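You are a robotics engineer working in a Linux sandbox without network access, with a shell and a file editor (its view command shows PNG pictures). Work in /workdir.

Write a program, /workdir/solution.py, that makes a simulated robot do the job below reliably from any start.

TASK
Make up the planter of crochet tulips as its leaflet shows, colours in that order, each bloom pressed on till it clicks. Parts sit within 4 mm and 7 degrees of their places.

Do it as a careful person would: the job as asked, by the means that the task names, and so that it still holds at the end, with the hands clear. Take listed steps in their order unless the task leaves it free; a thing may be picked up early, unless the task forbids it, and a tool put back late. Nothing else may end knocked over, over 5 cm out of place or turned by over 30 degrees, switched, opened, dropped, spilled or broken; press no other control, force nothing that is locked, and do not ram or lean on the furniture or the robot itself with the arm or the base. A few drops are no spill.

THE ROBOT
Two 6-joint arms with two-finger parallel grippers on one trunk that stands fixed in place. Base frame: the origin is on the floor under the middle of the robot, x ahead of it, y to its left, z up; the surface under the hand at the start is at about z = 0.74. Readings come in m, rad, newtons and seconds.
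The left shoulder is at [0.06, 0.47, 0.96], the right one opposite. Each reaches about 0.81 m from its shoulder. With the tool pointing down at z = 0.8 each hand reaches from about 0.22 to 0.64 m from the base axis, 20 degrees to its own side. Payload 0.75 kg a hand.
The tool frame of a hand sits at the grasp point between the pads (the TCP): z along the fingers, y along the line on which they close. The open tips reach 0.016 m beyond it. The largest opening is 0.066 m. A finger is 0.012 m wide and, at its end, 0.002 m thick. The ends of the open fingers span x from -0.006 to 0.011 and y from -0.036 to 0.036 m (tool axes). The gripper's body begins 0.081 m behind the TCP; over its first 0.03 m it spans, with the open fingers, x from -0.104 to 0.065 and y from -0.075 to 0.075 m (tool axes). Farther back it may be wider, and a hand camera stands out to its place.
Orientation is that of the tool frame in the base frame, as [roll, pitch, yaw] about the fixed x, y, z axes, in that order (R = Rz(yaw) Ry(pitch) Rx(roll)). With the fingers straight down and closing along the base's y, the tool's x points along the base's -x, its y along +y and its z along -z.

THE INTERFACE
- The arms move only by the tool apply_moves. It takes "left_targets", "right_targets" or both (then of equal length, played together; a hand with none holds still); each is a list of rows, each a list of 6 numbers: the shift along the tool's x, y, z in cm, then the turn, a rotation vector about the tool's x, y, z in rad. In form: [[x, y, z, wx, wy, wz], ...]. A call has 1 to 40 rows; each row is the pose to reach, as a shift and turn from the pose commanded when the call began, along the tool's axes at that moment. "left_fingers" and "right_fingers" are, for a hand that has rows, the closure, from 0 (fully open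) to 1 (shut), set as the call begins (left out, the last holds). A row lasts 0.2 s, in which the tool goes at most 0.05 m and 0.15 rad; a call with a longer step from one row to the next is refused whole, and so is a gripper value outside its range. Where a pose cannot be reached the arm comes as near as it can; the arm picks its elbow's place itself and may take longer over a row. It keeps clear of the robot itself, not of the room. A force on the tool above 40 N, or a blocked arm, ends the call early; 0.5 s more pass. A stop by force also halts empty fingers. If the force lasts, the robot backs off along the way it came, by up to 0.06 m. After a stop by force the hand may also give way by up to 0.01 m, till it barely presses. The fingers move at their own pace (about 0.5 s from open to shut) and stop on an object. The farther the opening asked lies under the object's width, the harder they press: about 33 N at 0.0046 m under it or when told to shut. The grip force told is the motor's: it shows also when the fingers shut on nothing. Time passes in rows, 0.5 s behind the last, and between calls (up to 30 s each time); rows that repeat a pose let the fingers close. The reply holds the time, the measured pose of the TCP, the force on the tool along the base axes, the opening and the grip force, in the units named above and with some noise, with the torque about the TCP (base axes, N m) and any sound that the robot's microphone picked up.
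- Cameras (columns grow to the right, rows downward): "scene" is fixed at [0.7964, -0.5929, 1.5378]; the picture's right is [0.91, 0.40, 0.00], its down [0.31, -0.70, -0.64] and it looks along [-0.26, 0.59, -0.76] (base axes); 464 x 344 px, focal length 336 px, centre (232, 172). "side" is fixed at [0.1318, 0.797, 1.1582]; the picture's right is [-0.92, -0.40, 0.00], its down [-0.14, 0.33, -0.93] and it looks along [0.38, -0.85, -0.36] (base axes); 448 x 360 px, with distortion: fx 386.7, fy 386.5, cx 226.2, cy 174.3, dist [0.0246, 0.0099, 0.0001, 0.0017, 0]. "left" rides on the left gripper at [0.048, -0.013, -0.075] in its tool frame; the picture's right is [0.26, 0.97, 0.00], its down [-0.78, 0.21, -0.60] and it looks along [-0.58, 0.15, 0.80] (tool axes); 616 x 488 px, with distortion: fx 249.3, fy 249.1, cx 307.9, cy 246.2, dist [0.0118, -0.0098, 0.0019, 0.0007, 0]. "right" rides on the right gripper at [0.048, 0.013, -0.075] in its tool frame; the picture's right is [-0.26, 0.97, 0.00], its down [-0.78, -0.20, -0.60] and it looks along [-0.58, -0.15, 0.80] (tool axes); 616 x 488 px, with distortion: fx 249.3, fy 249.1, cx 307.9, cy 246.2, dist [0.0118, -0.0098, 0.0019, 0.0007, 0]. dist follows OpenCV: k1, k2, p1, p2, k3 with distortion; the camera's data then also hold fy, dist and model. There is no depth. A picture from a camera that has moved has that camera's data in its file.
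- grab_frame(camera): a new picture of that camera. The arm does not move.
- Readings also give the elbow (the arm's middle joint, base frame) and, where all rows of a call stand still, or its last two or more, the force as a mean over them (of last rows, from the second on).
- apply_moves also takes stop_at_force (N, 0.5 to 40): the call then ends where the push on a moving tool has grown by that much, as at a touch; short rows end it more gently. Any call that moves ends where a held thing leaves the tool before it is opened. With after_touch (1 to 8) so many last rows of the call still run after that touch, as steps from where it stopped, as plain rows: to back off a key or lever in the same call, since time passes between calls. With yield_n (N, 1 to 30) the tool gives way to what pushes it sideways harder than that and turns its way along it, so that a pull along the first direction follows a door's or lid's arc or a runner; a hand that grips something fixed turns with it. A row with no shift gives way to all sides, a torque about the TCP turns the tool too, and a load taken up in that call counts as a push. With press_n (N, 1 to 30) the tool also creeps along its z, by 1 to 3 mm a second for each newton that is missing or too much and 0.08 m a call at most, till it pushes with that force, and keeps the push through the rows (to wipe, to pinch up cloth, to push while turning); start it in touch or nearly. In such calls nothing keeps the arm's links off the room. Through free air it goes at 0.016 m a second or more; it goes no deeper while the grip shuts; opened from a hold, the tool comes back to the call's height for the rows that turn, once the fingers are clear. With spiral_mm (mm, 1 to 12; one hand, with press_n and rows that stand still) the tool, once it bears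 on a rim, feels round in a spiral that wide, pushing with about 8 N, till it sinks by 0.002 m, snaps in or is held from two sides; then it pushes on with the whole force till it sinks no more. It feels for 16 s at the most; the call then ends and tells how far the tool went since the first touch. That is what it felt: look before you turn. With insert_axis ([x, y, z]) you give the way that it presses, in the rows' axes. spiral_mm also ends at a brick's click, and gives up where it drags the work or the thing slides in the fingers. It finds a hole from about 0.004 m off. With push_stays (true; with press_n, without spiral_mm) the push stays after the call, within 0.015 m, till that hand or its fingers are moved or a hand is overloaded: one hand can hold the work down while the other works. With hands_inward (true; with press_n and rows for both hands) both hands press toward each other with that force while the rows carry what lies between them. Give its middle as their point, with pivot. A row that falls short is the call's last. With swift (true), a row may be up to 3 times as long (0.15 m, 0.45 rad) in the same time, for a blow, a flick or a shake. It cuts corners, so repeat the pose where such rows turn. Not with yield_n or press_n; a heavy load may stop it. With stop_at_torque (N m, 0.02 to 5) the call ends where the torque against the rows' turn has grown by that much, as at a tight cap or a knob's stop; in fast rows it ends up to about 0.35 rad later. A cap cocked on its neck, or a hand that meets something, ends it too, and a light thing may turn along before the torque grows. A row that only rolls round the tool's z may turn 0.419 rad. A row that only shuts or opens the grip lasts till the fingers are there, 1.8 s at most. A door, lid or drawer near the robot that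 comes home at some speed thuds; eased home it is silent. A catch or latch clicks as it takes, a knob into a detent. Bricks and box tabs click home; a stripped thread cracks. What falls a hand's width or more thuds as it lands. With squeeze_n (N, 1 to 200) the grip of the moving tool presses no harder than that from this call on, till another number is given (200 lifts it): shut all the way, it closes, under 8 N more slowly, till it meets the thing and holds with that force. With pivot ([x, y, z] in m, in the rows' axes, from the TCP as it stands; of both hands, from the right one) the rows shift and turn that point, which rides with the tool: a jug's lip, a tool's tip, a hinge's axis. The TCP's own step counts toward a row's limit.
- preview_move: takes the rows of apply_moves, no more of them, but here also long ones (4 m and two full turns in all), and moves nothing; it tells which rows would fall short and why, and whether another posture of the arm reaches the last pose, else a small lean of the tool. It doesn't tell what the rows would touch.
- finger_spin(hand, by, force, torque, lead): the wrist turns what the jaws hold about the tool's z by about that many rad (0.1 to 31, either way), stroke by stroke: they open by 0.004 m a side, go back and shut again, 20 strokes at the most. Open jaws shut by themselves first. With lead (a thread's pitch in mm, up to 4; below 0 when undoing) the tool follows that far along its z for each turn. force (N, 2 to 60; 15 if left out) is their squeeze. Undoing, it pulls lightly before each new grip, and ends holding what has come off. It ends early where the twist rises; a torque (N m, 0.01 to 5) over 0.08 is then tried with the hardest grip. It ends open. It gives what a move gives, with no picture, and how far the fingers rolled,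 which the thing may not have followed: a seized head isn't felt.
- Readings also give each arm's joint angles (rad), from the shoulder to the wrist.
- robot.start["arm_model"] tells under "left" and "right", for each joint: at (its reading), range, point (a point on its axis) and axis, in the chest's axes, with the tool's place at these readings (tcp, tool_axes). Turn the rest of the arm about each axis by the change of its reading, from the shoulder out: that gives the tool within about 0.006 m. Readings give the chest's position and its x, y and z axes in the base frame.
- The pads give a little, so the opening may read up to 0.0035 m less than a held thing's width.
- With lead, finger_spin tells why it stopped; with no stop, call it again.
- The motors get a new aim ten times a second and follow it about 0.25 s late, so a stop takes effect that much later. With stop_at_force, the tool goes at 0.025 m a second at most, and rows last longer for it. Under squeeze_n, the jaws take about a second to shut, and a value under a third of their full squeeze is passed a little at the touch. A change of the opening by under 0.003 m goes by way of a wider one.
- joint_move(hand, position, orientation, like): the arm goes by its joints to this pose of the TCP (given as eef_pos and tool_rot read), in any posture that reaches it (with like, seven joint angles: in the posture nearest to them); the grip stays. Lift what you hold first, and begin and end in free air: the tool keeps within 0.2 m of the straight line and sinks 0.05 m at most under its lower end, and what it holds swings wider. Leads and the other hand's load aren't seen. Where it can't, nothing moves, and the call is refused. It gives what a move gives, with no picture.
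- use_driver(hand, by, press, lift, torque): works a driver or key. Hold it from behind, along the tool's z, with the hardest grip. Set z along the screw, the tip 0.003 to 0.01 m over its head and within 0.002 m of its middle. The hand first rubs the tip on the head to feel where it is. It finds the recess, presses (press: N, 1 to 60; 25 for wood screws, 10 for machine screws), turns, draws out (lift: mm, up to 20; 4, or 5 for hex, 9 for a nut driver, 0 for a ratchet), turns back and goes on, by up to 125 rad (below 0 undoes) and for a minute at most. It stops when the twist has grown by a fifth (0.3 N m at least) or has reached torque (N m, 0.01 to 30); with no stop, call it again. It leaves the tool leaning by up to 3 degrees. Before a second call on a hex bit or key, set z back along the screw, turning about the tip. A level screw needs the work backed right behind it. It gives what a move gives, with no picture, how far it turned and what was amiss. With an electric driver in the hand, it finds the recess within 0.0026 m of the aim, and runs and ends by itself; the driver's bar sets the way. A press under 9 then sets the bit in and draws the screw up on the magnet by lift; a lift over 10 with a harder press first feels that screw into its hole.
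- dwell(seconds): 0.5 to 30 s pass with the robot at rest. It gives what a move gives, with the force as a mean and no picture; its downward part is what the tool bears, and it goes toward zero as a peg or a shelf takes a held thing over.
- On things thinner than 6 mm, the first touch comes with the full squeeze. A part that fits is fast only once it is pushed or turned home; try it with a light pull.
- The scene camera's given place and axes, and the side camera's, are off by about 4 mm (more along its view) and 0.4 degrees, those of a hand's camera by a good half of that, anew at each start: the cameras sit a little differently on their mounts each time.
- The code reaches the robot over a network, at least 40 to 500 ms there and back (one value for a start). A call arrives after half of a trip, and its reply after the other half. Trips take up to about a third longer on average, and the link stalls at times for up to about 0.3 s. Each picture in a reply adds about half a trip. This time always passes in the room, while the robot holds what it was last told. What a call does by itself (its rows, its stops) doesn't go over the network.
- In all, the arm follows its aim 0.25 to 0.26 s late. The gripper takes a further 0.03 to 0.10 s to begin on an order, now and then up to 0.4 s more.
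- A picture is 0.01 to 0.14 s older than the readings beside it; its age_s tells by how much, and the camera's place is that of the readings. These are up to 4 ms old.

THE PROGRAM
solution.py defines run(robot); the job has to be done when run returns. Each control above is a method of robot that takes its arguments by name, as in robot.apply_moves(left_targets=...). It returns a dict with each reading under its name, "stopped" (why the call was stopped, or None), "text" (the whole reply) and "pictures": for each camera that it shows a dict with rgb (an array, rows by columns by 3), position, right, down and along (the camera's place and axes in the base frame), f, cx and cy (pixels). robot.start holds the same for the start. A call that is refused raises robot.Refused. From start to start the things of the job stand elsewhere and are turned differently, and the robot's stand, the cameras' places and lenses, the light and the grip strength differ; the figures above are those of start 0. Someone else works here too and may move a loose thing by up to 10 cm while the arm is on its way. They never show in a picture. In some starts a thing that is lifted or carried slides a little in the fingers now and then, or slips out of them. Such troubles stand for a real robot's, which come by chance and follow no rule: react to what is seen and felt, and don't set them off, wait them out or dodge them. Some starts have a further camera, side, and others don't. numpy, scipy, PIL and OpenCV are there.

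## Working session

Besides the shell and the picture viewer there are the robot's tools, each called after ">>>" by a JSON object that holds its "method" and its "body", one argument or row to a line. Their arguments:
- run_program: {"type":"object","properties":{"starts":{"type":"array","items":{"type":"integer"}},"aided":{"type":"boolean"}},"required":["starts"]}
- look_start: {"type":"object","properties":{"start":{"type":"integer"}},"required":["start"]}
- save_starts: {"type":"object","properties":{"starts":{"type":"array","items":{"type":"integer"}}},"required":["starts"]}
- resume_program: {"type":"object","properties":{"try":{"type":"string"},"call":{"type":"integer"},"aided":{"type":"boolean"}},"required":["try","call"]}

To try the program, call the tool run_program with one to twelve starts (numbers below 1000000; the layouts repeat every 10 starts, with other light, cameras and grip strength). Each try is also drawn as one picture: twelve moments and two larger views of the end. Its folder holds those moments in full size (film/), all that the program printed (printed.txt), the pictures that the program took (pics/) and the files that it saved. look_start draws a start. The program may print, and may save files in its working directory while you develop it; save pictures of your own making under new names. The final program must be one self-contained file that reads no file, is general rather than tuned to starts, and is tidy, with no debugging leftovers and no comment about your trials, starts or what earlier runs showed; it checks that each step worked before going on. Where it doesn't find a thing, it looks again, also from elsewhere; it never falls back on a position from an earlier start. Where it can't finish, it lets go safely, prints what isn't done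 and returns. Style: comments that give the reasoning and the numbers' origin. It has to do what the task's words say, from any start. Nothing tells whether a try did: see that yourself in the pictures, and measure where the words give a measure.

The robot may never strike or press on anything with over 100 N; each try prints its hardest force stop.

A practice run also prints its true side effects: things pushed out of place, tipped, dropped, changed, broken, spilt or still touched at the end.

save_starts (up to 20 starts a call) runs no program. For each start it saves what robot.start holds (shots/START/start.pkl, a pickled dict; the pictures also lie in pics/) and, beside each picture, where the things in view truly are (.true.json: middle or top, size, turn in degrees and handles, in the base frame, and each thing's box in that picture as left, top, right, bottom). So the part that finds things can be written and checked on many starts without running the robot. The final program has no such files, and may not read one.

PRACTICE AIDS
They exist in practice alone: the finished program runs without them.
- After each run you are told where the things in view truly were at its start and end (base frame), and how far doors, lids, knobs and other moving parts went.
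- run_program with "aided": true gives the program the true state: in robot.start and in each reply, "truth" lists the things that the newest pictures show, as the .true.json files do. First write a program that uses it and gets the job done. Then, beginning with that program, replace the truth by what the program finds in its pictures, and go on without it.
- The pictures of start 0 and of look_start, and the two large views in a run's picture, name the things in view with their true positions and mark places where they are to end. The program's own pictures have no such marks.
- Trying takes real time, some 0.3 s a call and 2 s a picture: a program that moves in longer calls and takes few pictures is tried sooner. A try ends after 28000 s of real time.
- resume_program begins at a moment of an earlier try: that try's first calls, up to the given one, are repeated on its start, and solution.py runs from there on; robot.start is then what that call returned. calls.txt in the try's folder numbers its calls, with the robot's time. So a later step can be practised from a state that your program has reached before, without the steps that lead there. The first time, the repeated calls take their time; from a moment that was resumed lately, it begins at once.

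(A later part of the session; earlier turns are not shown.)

>>> {"method": "run_program", "body": {
  "starts": [1,2,3,4,5,6,7,8,9,10,12,17],
  "aided": true
}}

```text
start 1: the program ran to its end; ended at 104 s after 59 calls; force stops 0; side effects: none; picture: runs/033_start1/film.png
truly, at the start (base frame, m): clay planter middle [0.601, 0.064, 0.763], turned 85.0 degrees; soil pad middle [0.485, 0.097, 0.766], turned -96.0 degrees; tulip stem middle [0.51, 0.31, 0.814], turned -90.0 degrees; leaf pair middle [0.288, 0.41, 0.776], turned -72.0 degrees; tulip stem middle [0.549, 0.309, 0.814], turned -90.0 degrees; leaf pair middle [0.451, 0.423, 0.776], turned -60.0 degrees; tulip stem middle [0.595, 0.307, 0.814], turned -90.0 degrees; leaf pair middle [0.39, 0.31, 0.776], turned 175.0 degrees; tulip stem middle [0.633, 0.308, 0.814], turned -90.0 degrees; leaf pair middle [0.744, 0.375, 0.776], turned -23.0 degrees; tulip stem middle [0.677, 0.305, 0.814], turned -90.0 degrees; leaf pair middle [0.615, 0.446, 0.776], turned -19.0 degrees; crochet toadstool middle [0.385, 0.078, 0.769], turned 136.0 degrees; tulip bloom middle [0.642, -0.243, 0.76], turned -20.0 degrees; tulip bloom middle [0.406, -0.049, 0.76], turned 102.0 degrees; tulip bloom middle [0.444, -0.116, 0.76], turned -36.0 degrees
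truly, at the end (base frame, m): clay planter middle [0.601, 0.064, 0.763], turned 85.0 degrees; soil pad middle [0.485, 0.097, 0.766], turned -96.0 degrees; tulip stem middle [0.51, 0.31, 0.814], turned -90.0 degrees; leaf pair middle [0.288, 0.41, 0.776], turned -72.0 degrees; tulip stem middle [0.549, 0.309, 0.814], turned -90.0 degrees; leaf pair middle [0.451, 0.423, 0.776], turned -60.0 degrees; tulip stem middle [0.595, 0.307, 0.814], turned -90.0 degrees; leaf pair middle [0.39, 0.31, 0.776], turned 175.0 degrees; tulip stem middle [0.633, 0.308, 0.814], turned -90.0 degrees; leaf pair middle [0.744, 0.375, 0.776], turned -23.0 degrees; tulip stem middle [0.677, 0.305, 0.814], turned -90.0 degrees; leaf pair middle [0.615, 0.446, 0.776], turned -19.0 degrees; crochet toadstool middle [0.385, 0.078, 0.769], turned 136.0 degrees; tulip bloom middle [0.642, -0.243, 0.76], turned -20.0 degrees; tulip bloom middle [0.406, -0.049, 0.76], turned 102.0 degrees; tulip bloom middle [0.444, -0.116, 0.76], turned -36.0 degrees
True
True
dict_keys(['stopped', 'text', 'taken', 'truth', 'pictures'])
[[[2.0, 0.0, -1.0, -4.0, 0.0, -5.0], [-3.0, 3.0, 3.0, 2.0, -1.0, 6.0]], [[-6.0, 0.0, -1.0, 2.0, 2.0, -2.0], [0.0, 2.0, 2.0, 0.0, -1.0, -4.0]]] 115.5976037979126

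start 2: the program ran to its end; ended at 131 s after 59 calls; force stops 0; side effects: none; picture: runs/033_start2/film.png
truly, at the start (base frame, m): clay planter middle [0.444, 0.168, 0.763], turned 176.0 degrees; soil pad middle [0.441, -0.073, 0.766], turned 21.0 degrees; tulip stem middle [0.45, 0.268, 0.814], turned -87.0 degrees; leaf pair middle [0.233, 0.22, 0.776], turned -113.0 degrees; tulip stem middle [0.489, 0.269, 0.814], turned -87.0 degrees; leaf pair middle [0.614, 0.403, 0.776], turned -87.0 degrees; tulip stem middle [0.535, 0.269, 0.814], turned -87.0 degrees; leaf pair middle [0.663, 0.153, 0.776], turned -31.0 degrees; tulip stem middle [0.573, 0.273, 0.814], turned -87.0 degrees; leaf pair middle [0.483, 0.363, 0.776], turned 136.0 degrees; tulip stem middle [0.617, 0.272, 0.814], turned -87.0 degrees; leaf pair middle [0.764, 0.476, 0.776], turned 132.0 degrees; crochet toadstool middle [0.712, 0.357, 0.769], turned 106.0 degrees; tulip bloom middle [0.592, 0.06, 0.76], turned 83.0 degrees; tulip bloom middle [0.677, -0.156, 0.76], turned -151.0 degrees; tulip bloom middle [0.576, -0.259, 0.76], turned 87.0 degrees
truly, at the end (base frame, m): clay planter middle [0.444, 0.168, 0.763], turned 176.0 degrees; soil pad middle [0.441, -0.073, 0.766], turned 21.0 degrees; tulip stem middle [0.45, 0.268, 0.814], turned -87.0 degrees; leaf pair middle [0.233, 0.22, 0.776], turned -113.0 degrees; tulip stem middle [0.489, 0.269, 0.814], turned -87.0 degrees; leaf pair middle [0.614, 0.403, 0.776], turned -87.0 degrees; tulip stem middle [0.535, 0.269, 0.814], turned -87.0 degrees; leaf pair middle [0.663, 0.153, 0.776], turned -31.0 degrees; tulip stem middle [0.573, 0.273, 0.814], turned -87.0 degrees; leaf pair middle [0.483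, 0.363, 0.776], turned 136.0 degrees; tulip stem middle [0.617, 0.272, 0.814], turned -87.0 degrees; leaf pair middle [0.764, 0.476, 0.776], turned 132.0 degrees; crochet toadstool middle [0.712, 0.357, 0.769], turned 106.0 degrees; tulip bloom middle [0.592, 0.06, 0.76], turned 83.0 degrees; tulip bloom middle [0.677, -0.156, 0.76], turned -151.0 degrees; tulip bloom middle [0.576, -0.259, 0.76], turned 87.0 degrees
True
True
dict_keys(['stopped', 'text', 'taken', 'truth', 'pictures'])
[[[-1.0, 0.0, 4.0, -0.0, 3.0, 4.0], [3.0, -2.0, 2.0, 0.0, -5.0, -4.0]], [[1.0, 6.0, 4.0, 1.0, 0.0, -4.0], [1.0, 3.0, 2.0, 5.0, -5.0, 4.0]]] 111.37845301628113

start 3: the program ran to its end; ended at 113 s after 59 calls; force stops 0; side effects: none; picture: runs/033_start3/film.png
truly, at the start (base frame, m): clay planter middle [0.614, 0.125, 0.763], turned -92.0 degrees; soil pad middle [0.444, 0.073, 0.766], turned 88.0 degrees; tulip stem middle [0.442, 0.348, 0.814], turned -96.0 degrees; leaf pair middle [0.43, 0.582, 0.776], turned -70.0 degrees; tulip stem middle [0.481, 0.343, 0.814], turned -96.0 degrees; leaf pair middle [0.449, 0.494, 0.776], turned -157.0 degrees; tulip stem middle [0.527, 0.337, 0.814], turned -96.0 degrees; leaf pair middle [0.782, 0.479, 0.776], turned 158.0 degrees; tulip stem middle [0.565, 0.334, 0.814], turned -96.0 degrees; leaf pair middle [0.713, 0.41, 0.776], turned 2.0 degrees; tulip stem middle [0.608, 0.327, 0.814], turned -96.0 degrees; leaf pair middle [0.555, 0.427, 0.776], turned -130.0 degrees; crochet toadstool middle [0.517, 0.222, 0.769], turned -120.0 degrees; tulip bloom middle [0.282, 0.041, 0.76], turned 172.0 degrees; tulip bloom middle [0.726, -0.18, 0.76], turned 17.0 degrees; tulip bloom middle [0.49, -0.265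, 0.76], turned 145.0 degrees
truly, at the end (base frame, m): clay planter middle [0.614, 0.125, 0.763], turned -92.0 degrees; soil pad middle [0.444, 0.073, 0.766], turned 88.0 degrees; tulip stem middle [0.442, 0.348, 0.814], turned -96.0 degrees; leaf pair middle [0.43, 0.582, 0.776], turned -70.0 degrees; tulip stem middle [0.481, 0.343, 0.814], turned -96.0 degrees; leaf pair middle [0.449, 0.494, 0.776], turned -157.0 degrees; tulip stem middle [0.527, 0.337, 0.814], turned -96.0 degrees; leaf pair middle [0.782, 0.479, 0.776], turned 158.0 degrees; tulip stem middle [0.565, 0.334, 0.814], turned -96.0 degrees; leaf pair middle [0.713, 0.41, 0.776], turned 2.0 degrees; tulip stem middle [0.608, 0.327, 0.814], turned -96.0 degrees; leaf pair middle [0.555, 0.427, 0.776], turned -130.0 degrees; crochet toadstool middle [0.517, 0.222, 0.769], turned -120.0 degrees; tulip bloom middle [0.282, 0.041, 0.76], turned 172.0 degrees; tulip bloom middle [0.726, -0.18, 0.76], turned 17.0 degrees; tulip bloom middle [0.49, -0.265, 0.76], turned 145.0 degrees
True
True
dict_keys(['stopped', 'text', 'taken', 'truth', 'pictures'])
[[[3.0, 2.0, -3.0, 5.0, 5.0, 1.0], [5.0, 4.0, -8.0, -2.0, 1.0, -6.0]], [[-0.0, 7.0, -3.0, 2.0, 1.0, -3.0], [6.0, -2.0, -2.0, 2.0, 4.0, -2.0]]] 106.30674195289612

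start 4: the program ran to its end; ended at 119 s after 59 calls; force stops 0; side effects: none; picture: runs/033_start4/film.png
truly, at the start (base frame, m): clay planter middle [0.573, 0.125, 0.763], turned -84.0 degrees; soil pad middle [0.354, 0.069, 0.766], turned -96.0 degrees; tulip stem middle [0.52, 0.367, 0.814], turned -85.0 degrees; leaf pair middle [0.354, 0.431, 0.776], turned 179.0 degrees; tulip stem middle [0.559, 0.369, 0.814], turned -85.0 degrees; leaf pair middle [0.625, 0.471, 0.776], turned 77.0 degrees; tulip stem middle [0.605, 0.372, 0.814], turned -85.0 degrees; leaf pair middle [0.438, 0.557, 0.776], turned -121.0 degrees; tulip stem middle [0.643, 0.376, 0.814], turned -85.0 degrees; leaf pair middle [0.685, 0.569, 0.776], turned -90.0 degrees; tulip stem middle [0.687, 0.377, 0.814], turned -85.0 degrees; leaf pair middle [0.675, 0.281, 0.776], turned 137.0 degrees; crochet toadstool middle [0.423, 0.267, 0.769], turned 83.0 degrees; tulip bloom middle [0.678, 0.067, 0.76], turned -35.0 degrees; tulip bloom middle [0.478, 0.072, 0.76], turned 116.0 degrees; tulip bloom middle [0.449, -0.131, 0.76], turned -20.0 degrees
truly, at the end (base frame, m): clay planter middle [0.573, 0.125, 0.763], turned -84.0 degrees; soil pad middle [0.354, 0.069, 0.766], turned -96.0 degrees; tulip stem middle [0.52, 0.367, 0.814], turned -85.0 degrees; leaf pair middle [0.354, 0.431, 0.776], turned 179.0 degrees; tulip stem middle [0.559, 0.369, 0.814], turned -85.0 degrees; leaf pair middle [0.625, 0.471, 0.776], turned 77.0 degrees; tulip stem middle [0.605, 0.372, 0.814], turned -85.0 degrees; leaf pair middle [0.438, 0.557, 0.776], turned -121.0 degrees; tulip stem middle [0.643, 0.376, 0.814], turned -85.0 degrees; leaf pair middle [0.685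, 0.569, 0.776], turned -90.0 degrees; tulip stem middle [0.687, 0.377, 0.814], turned -85.0 degrees; leaf pair middle [0.675, 0.281, 0.776], turned 137.0 degrees; crochet toadstool middle [0.423, 0.267, 0.769], turned 83.0 degrees; tulip bloom middle [0.678, 0.067, 0.76], turned -35.0 degrees; tulip bloom middle [0.478, 0.072, 0.76], turned 116.0 degrees; tulip bloom middle [0.449, -0.131, 0.76], turned -20.0 degrees
True
True
dict_keys(['stopped', 'text', 'taken', 'truth', 'pictures'])
[[[-4.0, 2.0, -4.0, -2.0, 0.0, -4.0], [-3.0, 2.0, 1.0, 1.0, 3.0, 3.0]], [[-6.0, 1.0, 1.0, -0.0, 1.0, -3.0], [1.0, -7.0, 2.0, 3.0, -2.0, -1.0]]] 121.2510986328125

start 5: the program ran to its end; ended at 106 s after 59 calls; force stops 0; side effects: none; picture: runs/033_start5/film.png
truly, at the start (base frame, m): clay planter middle [0.59, -0.024, 0.763], turned 88.0 degrees; soil pad middle [0.339, -0.002, 0.766], turned 9.0 degrees; tulip stem middle [0.478, 0.177, 0.814], turned -90.0 degrees; leaf pair middle [0.345, 0.363, 0.776], turned -59.0 degrees; tulip stem middle [0.517, 0.176, 0.814], turned -90.0 degrees; leaf pair middle [0.304, 0.205, 0.776], turned -84.0 degrees; tulip stem middle [0.563, 0.174, 0.814], turned -90.0 degrees; leaf pair middle [0.734, 0.218, 0.776], turned 3.0 degrees; tulip stem middle [0.601, 0.176, 0.814], turned -90.0 degrees; leaf pair middle [0.547, 0.349, 0.776], turned 93.0 degrees; tulip stem middle [0.645, 0.173, 0.814], turned -90.0 degrees; leaf pair middle [0.676, 0.345, 0.776], turned 12.0 degrees; crochet toadstool middle [0.438, 0.11, 0.769], turned 42.0 degrees; tulip bloom middle [0.301, -0.261, 0.76], turned 16.0 degrees; tulip bloom middle [0.329, -0.117, 0.76], turned 115.0 degrees; tulip bloom middle [0.441, -0.404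, 0.76], turned 166.0 degrees
truly, at the end (base frame, m): clay planter middle [0.59, -0.024, 0.763], turned 88.0 degrees; soil pad middle [0.339, -0.002, 0.766], turned 9.0 degrees; tulip stem middle [0.478, 0.177, 0.814], turned -90.0 degrees; leaf pair middle [0.345, 0.363, 0.776], turned -59.0 degrees; tulip stem middle [0.517, 0.176, 0.814], turned -90.0 degrees; leaf pair middle [0.304, 0.205, 0.776], turned -84.0 degrees; tulip stem middle [0.563, 0.174, 0.814], turned -90.0 degrees; leaf pair middle [0.734, 0.218, 0.776], turned 3.0 degrees; tulip stem middle [0.601, 0.176, 0.814], turned -90.0 degrees; leaf pair middle [0.547, 0.349, 0.776], turned 93.0 degrees; tulip stem middle [0.645, 0.173, 0.814], turned -90.0 degrees; leaf pair middle [0.676, 0.345, 0.776], turned 12.0 degrees; crochet toadstool middle [0.438, 0.11, 0.769], turned 42.0 degrees; tulip bloom middle [0.301, -0.261, 0.76], turned 16.0 degrees; tulip bloom middle [0.329, -0.117, 0.76], turned 115.0 degrees; tulip bloom middle [0.441, -0.404, 0.76], turned 166.0 degrees
True
True
dict_keys(['stopped', 'text', 'taken', 'truth', 'pictures'])
[[[-5.0, 2.0, -0.0, -3.0, 3.0, -1.0], [3.0, -1.0, -0.0, 1.0, -4.0, 2.0]], [[1.0, 3.0, -2.0, 3.0, 4.0, -1.0], [3.0, -2.0, -1.0, 1.0, -1.0, 1.0]]] 108.35248756408691

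start 6: the program ran to its end; ended at 104 s after 59 calls; force stops 0; side effects: none; picture: runs/033_start6/film.png
truly, at the start (base frame, m): clay planter middle [0.615, -0.139, 0.763], turned -83.0 degrees; soil pad middle [0.486, -0.126, 0.766], turned -97.0 degrees; tulip stem middle [0.489, 0.164, 0.814], turned -87.0 degrees; leaf pair middle [0.47, 0.248, 0.776], turned 45.0 degrees; tulip stem middle [0.528, 0.164, 0.814], turned -87.0 degrees; leaf pair middle [0.354, 0.034, 0.776], turned 88.0 degrees; tulip stem middle [0.574, 0.165, 0.814], turned -87.0 degrees; leaf pair middle [0.337, 0.167, 0.776], turned -29.0 degrees; tulip stem middle [0.612, 0.168, 0.814], turned -87.0 degrees; leaf pair middle [0.511, 0.362, 0.776], turned 134.0 degrees; tulip stem middle [0.655, 0.168, 0.814], turned -87.0 degrees; leaf pair middle [0.728, 0.273, 0.776], turned 161.0 degrees; crochet toadstool middle [0.582, 0.278, 0.769], turned -56.0 degrees; tulip bloom middle [0.344, -0.325, 0.76], turned -48.0 degrees; tulip bloom middle [0.278, -0.172, 0.76], turned -99.0 degrees; tulip bloom middle [0.306, -0.059, 0.76], turned 17.0 degrees
truly, at the end (base frame, m): clay planter middle [0.615, -0.139, 0.763], turned -83.0 degrees; soil pad middle [0.486, -0.126, 0.766], turned -97.0 degrees; tulip stem middle [0.489, 0.164, 0.814], turned -87.0 degrees; leaf pair middle [0.47, 0.248, 0.776], turned 45.0 degrees; tulip stem middle [0.528, 0.164, 0.814], turned -87.0 degrees; leaf pair middle [0.354, 0.034, 0.776], turned 88.0 degrees; tulip stem middle [0.574, 0.165, 0.814], turned -87.0 degrees; leaf pair middle [0.337, 0.167, 0.776], turned -29.0 degrees; tulip stem middle [0.612, 0.168, 0.814], turned -87.0 degrees; leaf pair middle [0.511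, 0.362, 0.776], turned 134.0 degrees; tulip stem middle [0.655, 0.168, 0.814], turned -87.0 degrees; leaf pair middle [0.728, 0.273, 0.776], turned 161.0 degrees; crochet toadstool middle [0.582, 0.278, 0.769], turned -56.0 degrees; tulip bloom middle [0.344, -0.325, 0.76], turned -48.0 degrees; tulip bloom middle [0.278, -0.172, 0.76], turned -99.0 degrees; tulip bloom middle [0.306, -0.059, 0.76], turned 17.0 degrees
True
True
dict_keys(['stopped', 'text', 'taken', 'truth', 'pictures'])
[[[0.0, 3.0, -1.0, -3.0, 7.0, -0.0], [-1.0, -2.0, 0.0, 4.0, -5.0, -1.0]], [[-1.0, 1.0, 2.0, 0.0, 1.0, -2.0], [-3.0, 6.0, 7.0, 6.0, -5.0, 2.0]]] 112.24931073188782

start 7: the program ran to its end; ended at 115 s after 59 calls; force stops 0; side effects: none; picture: runs/033_start7/film.png
truly, at the start (base frame, m): clay planter middle [0.566, -0.049, 0.763], turned -90.0 degrees; soil pad middle [0.37, -0.101, 0.766], turned 90.0 degrees; tulip stem middle [0.484, 0.203, 0.814], turned -95.0 degrees; leaf pair middle [0.315, 0.316, 0.776], turned 87.0 degrees; tulip stem middle [0.523, 0.198, 0.814], turned -95.0 degrees; leaf pair middle [0.417, 0.376, 0.776], turned -30.0 degrees; tulip stem middle [0.569, 0.193, 0.814], turned -95.0 degrees; leaf pair middle [0.758, 0.277, 0.776], turned 51.0 degrees; tulip stem middle [0.607, 0.192, 0.814], turned -95.0 degrees; leaf pair middle [0.209, 0.154, 0.776], turned -130.0 degrees; tulip stem middle [0.65, 0.185, 0.814], turned -95.0 degrees; leaf pair middle [0.641, 0.388, 0.776], turned -10.0 degrees; crochet toadstool middle [0.557, 0.272, 0.769], turned 133.0 degrees; tulip bloom middle [0.488, -0.346, 0.76], turned -44.0 degrees; tulip bloom middle [0.443, -0.244, 0.76], turned -79.0 degrees; tulip bloom middle [0.639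, -0.07, 0.76], turned 5.0 degrees
truly, at the end (base frame, m): clay planter middle [0.566, -0.049, 0.763], turned -90.0 degrees; soil pad middle [0.37, -0.101, 0.766], turned 90.0 degrees; tulip stem middle [0.484, 0.203, 0.814], turned -95.0 degrees; leaf pair middle [0.315, 0.316, 0.776], turned 87.0 degrees; tulip stem middle [0.523, 0.198, 0.814], turned -95.0 degrees; leaf pair middle [0.417, 0.376, 0.776], turned -30.0 degrees; tulip stem middle [0.569, 0.193, 0.814], turned -95.0 degrees; leaf pair middle [0.758, 0.277, 0.776], turned 51.0 degrees; tulip stem middle [0.607, 0.192, 0.814], turned -95.0 degrees; leaf pair middle [0.209, 0.154, 0.776], turned -130.0 degrees; tulip stem middle [0.65, 0.185, 0.814], turned -95.0 degrees; leaf pair middle [0.641, 0.388, 0.776], turned -10.0 degrees; crochet toadstool middle [0.557, 0.272, 0.769], turned 133.0 degrees; tulip bloom middle [0.488, -0.346, 0.76], turned -44.0 degrees; tulip bloom middle [0.443, -0.244, 0.76], turned -79.0 degrees; tulip bloom middle [0.639, -0.07, 0.76], turned 5.0 degrees
True
True
dict_keys(['stopped', 'text', 'taken', 'truth', 'pictures'])
[[[2.0, 0.0, 5.0, 1.0, 1.0, -2.0], [-3.0, -5.0, 1.0, -3.0, -1.0, -2.0]], [[1.0, -2.0, 3.0, 3.0, 5.0, 3.0], [3.0, -7.0, 1.0, -5.0, -9.0, 3.0]]] 114.2401134967804

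start 8: the program ran to its end; ended at 108 s after 59 calls; force stops 0; side effects: none; picture: runs/033_start8/film.png
truly, at the start (base frame, m): clay planter middle [0.552, -0.06, 0.763], turned 96.0 degrees; soil pad middle [0.445, 0.05, 0.766], turned -90.0 degrees; tulip stem middle [0.471, 0.261, 0.814], turned -94.0 degrees; leaf pair middle [0.522, 0.429, 0.776], turned 74.0 degrees; tulip stem middle [0.51, 0.258, 0.814], turned -94.0 degrees; leaf pair middle [0.532, 0.152, 0.776], turned 177.0 degrees; tulip stem middle [0.556, 0.253, 0.814], turned -94.0 degrees; leaf pair middle [0.292, 0.219, 0.776], turned 61.0 degrees; tulip stem middle [0.594, 0.252, 0.814], turned -94.0 degrees; leaf pair middle [0.623, 0.383, 0.776], turned -104.0 degrees; tulip stem middle [0.637, 0.246, 0.814], turned -94.0 degrees; leaf pair middle [0.382, 0.434, 0.776], turned 154.0 degrees; crochet toadstool middle [0.676, 0.141, 0.769], turned -6.0 degrees; tulip bloom middle [0.674, -0.175, 0.76], turned 35.0 degrees; tulip bloom middle [0.384, -0.167, 0.76], turned -82.0 degrees; tulip bloom middle [0.674, 0.052, 0.76], turned -55.0 degrees
truly, at the end (base frame, m): clay planter middle [0.552, -0.06, 0.763], turned 96.0 degrees; soil pad middle [0.445, 0.05, 0.766], turned -90.0 degrees; tulip stem middle [0.471, 0.261, 0.814], turned -94.0 degrees; leaf pair middle [0.522, 0.429, 0.776], turned 74.0 degrees; tulip stem middle [0.51, 0.258, 0.814], turned -94.0 degrees; leaf pair middle [0.532, 0.152, 0.776], turned 177.0 degrees; tulip stem middle [0.556, 0.253, 0.814], turned -94.0 degrees; leaf pair middle [0.292, 0.219, 0.776], turned 61.0 degrees; tulip stem middle [0.594, 0.252, 0.814], turned -94.0 degrees; leaf pair middle [0.623, 0.383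, 0.776], turned -104.0 degrees; tulip stem middle [0.637, 0.246, 0.814], turned -94.0 degrees; leaf pair middle [0.382, 0.434, 0.776], turned 154.0 degrees; crochet toadstool middle [0.676, 0.141, 0.769], turned -6.0 degrees; tulip bloom middle [0.674, -0.175, 0.76], turned 35.0 degrees; tulip bloom middle [0.384, -0.167, 0.76], turned -82.0 degrees; tulip bloom middle [0.674, 0.052, 0.76], turned -55.0 degrees
True
True
dict_keys(['stopped', 'text', 'taken', 'truth', 'pictures'])
[[[-0.0, 1.0, -2.0, 1.0, 3.0, 1.0], [-0.0, 3.0, 2.0, -4.0, -0.0, 0.0]], [[2.0, 0.0, 1.0, -1.0, -3.0, 5.0], [3.0, 3.0, 3.0, -1.0, 1.0, 4.0]]] 101.71301245689392

start 9: the program ran to its end; ended at 107 s after 59 calls; force stops 0; side effects: none; picture: runs/033_start9/film.png
truly, at the start (base frame, m): clay planter middle [0.565, 0.077, 0.763], turned -91.0 degrees; soil pad middle [0.454, 0.103, 0.766], turned -93.0 degrees; tulip stem middle [0.485, 0.309, 0.814], turned -88.0 degrees; leaf pair middle [0.489, 0.397, 0.776], turned -10.0 degrees; tulip stem middle [0.524, 0.309, 0.814], turned -88.0 degrees; leaf pair middle [0.587, 0.378, 0.776], turned 84.0 degrees; tulip stem middle [0.57, 0.31, 0.814], turned -88.0 degrees; leaf pair middle [0.736, 0.338, 0.776], turned 22.0 degrees; tulip stem middle [0.608, 0.313, 0.814], turned -88.0 degrees; leaf pair middle [0.404, 0.498, 0.776], turned 170.0 degrees; tulip stem middle [0.652, 0.312, 0.814], turned -88.0 degrees; leaf pair middle [0.671, 0.44, 0.776], turned -90.0 degrees; crochet toadstool middle [0.673, 0.166, 0.769], turned -114.0 degrees; tulip bloom middle [0.63, -0.302, 0.76], turned -135.0 degrees; tulip bloom middle [0.391, -0.168, 0.76], turned 75.0 degrees; tulip bloom middle [0.647, -0.024,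 0.76], turned 13.0 degrees
truly, at the end (base frame, m): clay planter middle [0.565, 0.077, 0.763], turned -91.0 degrees; soil pad middle [0.454, 0.103, 0.766], turned -93.0 degrees; tulip stem middle [0.485, 0.309, 0.814], turned -88.0 degrees; leaf pair middle [0.489, 0.397, 0.776], turned -10.0 degrees; tulip stem middle [0.524, 0.309, 0.814], turned -88.0 degrees; leaf pair middle [0.587, 0.378, 0.776], turned 84.0 degrees; tulip stem middle [0.57, 0.31, 0.814], turned -88.0 degrees; leaf pair middle [0.736, 0.338, 0.776], turned 22.0 degrees; tulip stem middle [0.608, 0.313, 0.814], turned -88.0 degrees; leaf pair middle [0.404, 0.498, 0.776], turned 170.0 degrees; tulip stem middle [0.652, 0.312, 0.814], turned -88.0 degrees; leaf pair middle [0.671, 0.44, 0.776], turned -90.0 degrees; crochet toadstool middle [0.673, 0.166, 0.769], turned -114.0 degrees; tulip bloom middle [0.63, -0.302, 0.76], turned -135.0 degrees; tulip bloom middle [0.391, -0.168, 0.76], turned 75.0 degrees; tulip bloom middle [0.647, -0.024, 0.76], turned 13.0 degrees
True
True
dict_keys(['stopped', 'text', 'taken', 'truth', 'pictures'])
[[[4.0, -3.0, -1.0, 3.0, -2.0, -5.0], [-1.0, 6.0, 3.0, -2.0, 2.0, -1.0]], [[-2.0, 0.0, -0.0, 0.0, 1.0, -1.0], [0.0, 4.0, 2.0, 2.0, -4.0, 0.0]]] 107.99797677993774

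start 10: the program ran to its end; ended at 130 s after 59 calls; force stops 0; side effects: none; picture: runs/033_start10/film.png
truly, at the start (base frame, m): clay planter middle [0.561, -0.029, 0.763], turned -94.0 degrees; soil pad middle [0.449, -0.032, 0.766], turned -95.0 degrees; tulip stem middle [0.484, 0.173, 0.814], turned -87.0 degrees; leaf pair middle [0.385, 0.372, 0.776], turned 102.0 degrees; tulip stem middle [0.524, 0.174, 0.814], turned -87.0 degrees; leaf pair middle [0.629, 0.311, 0.776], turned 122.0 degrees; tulip stem middle [0.57, 0.175, 0.814], turned -87.0 degrees; leaf pair middle [0.752, 0.285, 0.776], turned -144.0 degrees; tulip stem middle [0.608, 0.178, 0.814], turned -87.0 degrees; leaf pair middle [0.435, 0.265, 0.776], turned -83.0 degrees; tulip stem middle [0.651, 0.177, 0.814], turned -87.0 degrees; leaf pair middle [0.543, 0.359, 0.776], turned -13.0 degrees; crochet toadstool middle [0.364, 0.159, 0.769], turned 75.0 degrees; tulip bloom middle [0.646, -0.225, 0.76], turned 17.0 degrees; tulip bloom middle [0.481, -0.249, 0.76], turned 111.0 degrees; tulip bloom middle [0.545, -0.308, 0.76], turned 111.0 degrees
truly, at the end (base frame, m): clay planter middle [0.561, -0.029, 0.763], turned -94.0 degrees; soil pad middle [0.449, -0.032, 0.766], turned -95.0 degrees; tulip stem middle [0.484, 0.173, 0.814], turned -87.0 degrees; leaf pair middle [0.385, 0.372, 0.776], turned 102.0 degrees; tulip stem middle [0.524, 0.174, 0.814], turned -87.0 degrees; leaf pair middle [0.629, 0.311, 0.776], turned 122.0 degrees; tulip stem middle [0.57, 0.175, 0.814], turned -87.0 degrees; leaf pair middle [0.752, 0.285, 0.776], turned -144.0 degrees; tulip stem middle [0.608, 0.178, 0.814], turned -87.0 degrees; leaf pair middle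 [0.435, 0.265, 0.776], turned -83.0 degrees; tulip stem middle [0.651, 0.177, 0.814], turned -87.0 degrees; leaf pair middle [0.543, 0.359, 0.776], turned -13.0 degrees; crochet toadstool middle [0.364, 0.159, 0.769], turned 75.0 degrees; tulip bloom middle [0.646, -0.225, 0.76], turned 17.0 degrees; tulip bloom middle [0.481, -0.249, 0.76], turned 111.0 degrees; tulip bloom middle [0.545, -0.308, 0.76], turned 111.0 degrees
True
True
dict_keys(['stopped', 'text', 'taken', 'truth', 'pictures'])
[[[-2.0, 2.0, -2.0, -3.0, 3.0, 0.0], [-3.0, 4.0, 0.0, -2.0, -3.0, -1.0]], [[-1.0, 6.0, -4.0, 3.0, 2.0, 1.0], [-2.0, 2.0, -3.0, 1.0, 7.0, -2.0]]] 119.94115662574768

start 12: the program ran to its end; ended at 109 s after 59 calls; force stops 0; side effects: none; picture: runs/033_start12/film.png
truly, at the start (base frame, m): clay planter middle [0.444, 0.168, 0.763], turned 176.0 degrees; soil pad middle [0.441, -0.073, 0.766], turned 21.0 degrees; tulip stem middle [0.45, 0.268, 0.814], turned -87.0 degrees; leaf pair middle [0.233, 0.22, 0.776], turned -113.0 degrees; tulip stem middle [0.489, 0.269, 0.814], turned -87.0 degrees; leaf pair middle [0.614, 0.404, 0.776], turned -87.0 degrees; tulip stem middle [0.535, 0.269, 0.814], turned -87.0 degrees; leaf pair middle [0.663, 0.153, 0.776], turned -31.0 degrees; tulip stem middle [0.573, 0.273, 0.814], turned -87.0 degrees; leaf pair middle [0.483, 0.363, 0.776], turned 136.0 degrees; tulip stem middle [0.617, 0.272, 0.814], turned -87.0 degrees; leaf pair middle [0.764, 0.477, 0.776], turned 132.0 degrees; crochet toadstool middle [0.712, 0.357, 0.769], turned 106.0 degrees; tulip bloom middle [0.592, 0.061, 0.76], turned 83.0 degrees; tulip bloom middle [0.677, -0.156, 0.76], turned -151.0 degrees; tulip bloom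 middle [0.576, -0.259, 0.76], turned 87.0 degrees
truly, at the end (base frame, m): clay planter middle [0.444, 0.168, 0.763], turned 176.0 degrees; soil pad middle [0.441, -0.073, 0.766], turned 21.0 degrees; tulip stem middle [0.45, 0.268, 0.814], turned -87.0 degrees; leaf pair middle [0.233, 0.22, 0.776], turned -113.0 degrees; tulip stem middle [0.489, 0.269, 0.814], turned -87.0 degrees; leaf pair middle [0.614, 0.404, 0.776], turned -87.0 degrees; tulip stem middle [0.535, 0.269, 0.814], turned -87.0 degrees; leaf pair middle [0.663, 0.153, 0.776], turned -31.0 degrees; tulip stem middle [0.573, 0.273, 0.814], turned -87.0 degrees; leaf pair middle [0.483, 0.363, 0.776], turned 136.0 degrees; tulip stem middle [0.617, 0.272, 0.814], turned -87.0 degrees; leaf pair middle [0.764, 0.477, 0.776], turned 132.0 degrees; crochet toadstool middle [0.712, 0.357, 0.769], turned 106.0 degrees; tulip bloom middle [0.592, 0.061, 0.76], turned 83.0 degrees; tulip bloom middle [0.677, -0.156, 0.76], turned -151.0 degrees; tulip bloom middle [0.576, -0.259, 0.76], turned 87.0 degrees
True
True
dict_keys(['stopped', 'text', 'taken', 'truth', 'pictures'])
[[[-0.0, 3.0, 5.0, -1.0, 5.0, 2.0], [1.0, -4.0, -5.0, -1.0, -6.0, 1.0]], [[-1.0, 1.0, -1.0, 3.0, 0.0, -0.0], [1.0, 3.0, 2.0, 1.0, -0.0, 1.0]]] 103.0580940246582

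start 17: the program ran to its end; ended at 117 s after 59 calls; force stops 0; side effects: none; picture: runs/033_start17/film.png
truly, at the start (base frame, m): clay planter middle [0.566, -0.049, 0.763], turned -90.0 degrees; soil pad middle [0.37, -0.101, 0.766], turned 90.0 degrees; tulip stem middle [0.484, 0.203, 0.814], turned -95.0 degrees; leaf pair middle [0.315, 0.316, 0.776], turned 87.0 degrees; tulip stem middle [0.523, 0.198, 0.814], turned -95.0 degrees; leaf pair middle [0.417, 0.376, 0.776], turned -30.0 degrees; tulip stem middle [0.569, 0.193, 0.814], turned -95.0 degrees; leaf pair middle [0.758, 0.277, 0.776], turned 51.0 degrees; tulip stem middle [0.607, 0.192, 0.814], turned -95.0 degrees; leaf pair middle [0.209, 0.154, 0.776], turned -130.0 degrees; tulip stem middle [0.65, 0.185, 0.814], turned -95.0 degrees; leaf pair middle [0.641, 0.388, 0.776], turned -10.0 degrees; crochet toadstool middle [0.557, 0.272, 0.769], turned 133.0 degrees; tulip bloom middle [0.488, -0.346, 0.76], turned -44.0 degrees; tulip bloom middle [0.443, -0.244, 0.76], turned -79.0 degrees; tulip bloom middle [0.639, -0.07, 0.76], turned 5.0 degrees
truly, at the end (base frame, m): clay planter middle [0.566, -0.049, 0.763], turned -90.0 degrees; soil pad middle [0.37, -0.101, 0.766], turned 90.0 degrees; tulip stem middle [0.484, 0.203, 0.814], turned -95.0 degrees; leaf pair middle [0.315, 0.316, 0.776], turned 87.0 degrees; tulip stem middle [0.523, 0.198, 0.814], turned -95.0 degrees; leaf pair middle [0.417, 0.376, 0.776], turned -30.0 degrees; tulip stem middle [0.569, 0.193, 0.814], turned -95.0 degrees; leaf pair middle [0.758, 0.277, 0.776], turned 51.0 degrees; tulip stem middle [0.607, 0.192, 0.814], turned -95.0 degrees; leaf pair middle [0.209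, 0.154, 0.776], turned -130.0 degrees; tulip stem middle [0.65, 0.185, 0.814], turned -95.0 degrees; leaf pair middle [0.641, 0.388, 0.776], turned -10.0 degrees; crochet toadstool middle [0.557, 0.272, 0.769], turned 133.0 degrees; tulip bloom middle [0.488, -0.346, 0.76], turned -44.0 degrees; tulip bloom middle [0.443, -0.244, 0.76], turned -79.0 degrees; tulip bloom middle [0.639, -0.07, 0.76], turned 5.0 degrees
True
True
dict_keys(['stopped', 'text', 'taken', 'truth', 'pictures'])
[[[1.0, 1.0, 1.0, 0.0, 1.0, 2.0], [0.0, -1.0, -2.0, -4.0, -5.0, 2.0]], [[-1.0, -1.0, -2.0, -1.0, -2.0, 3.0], [3.0, 1.0, 2.0, 3.0, 3.0, -1.0]]] 111.95762777328491
```

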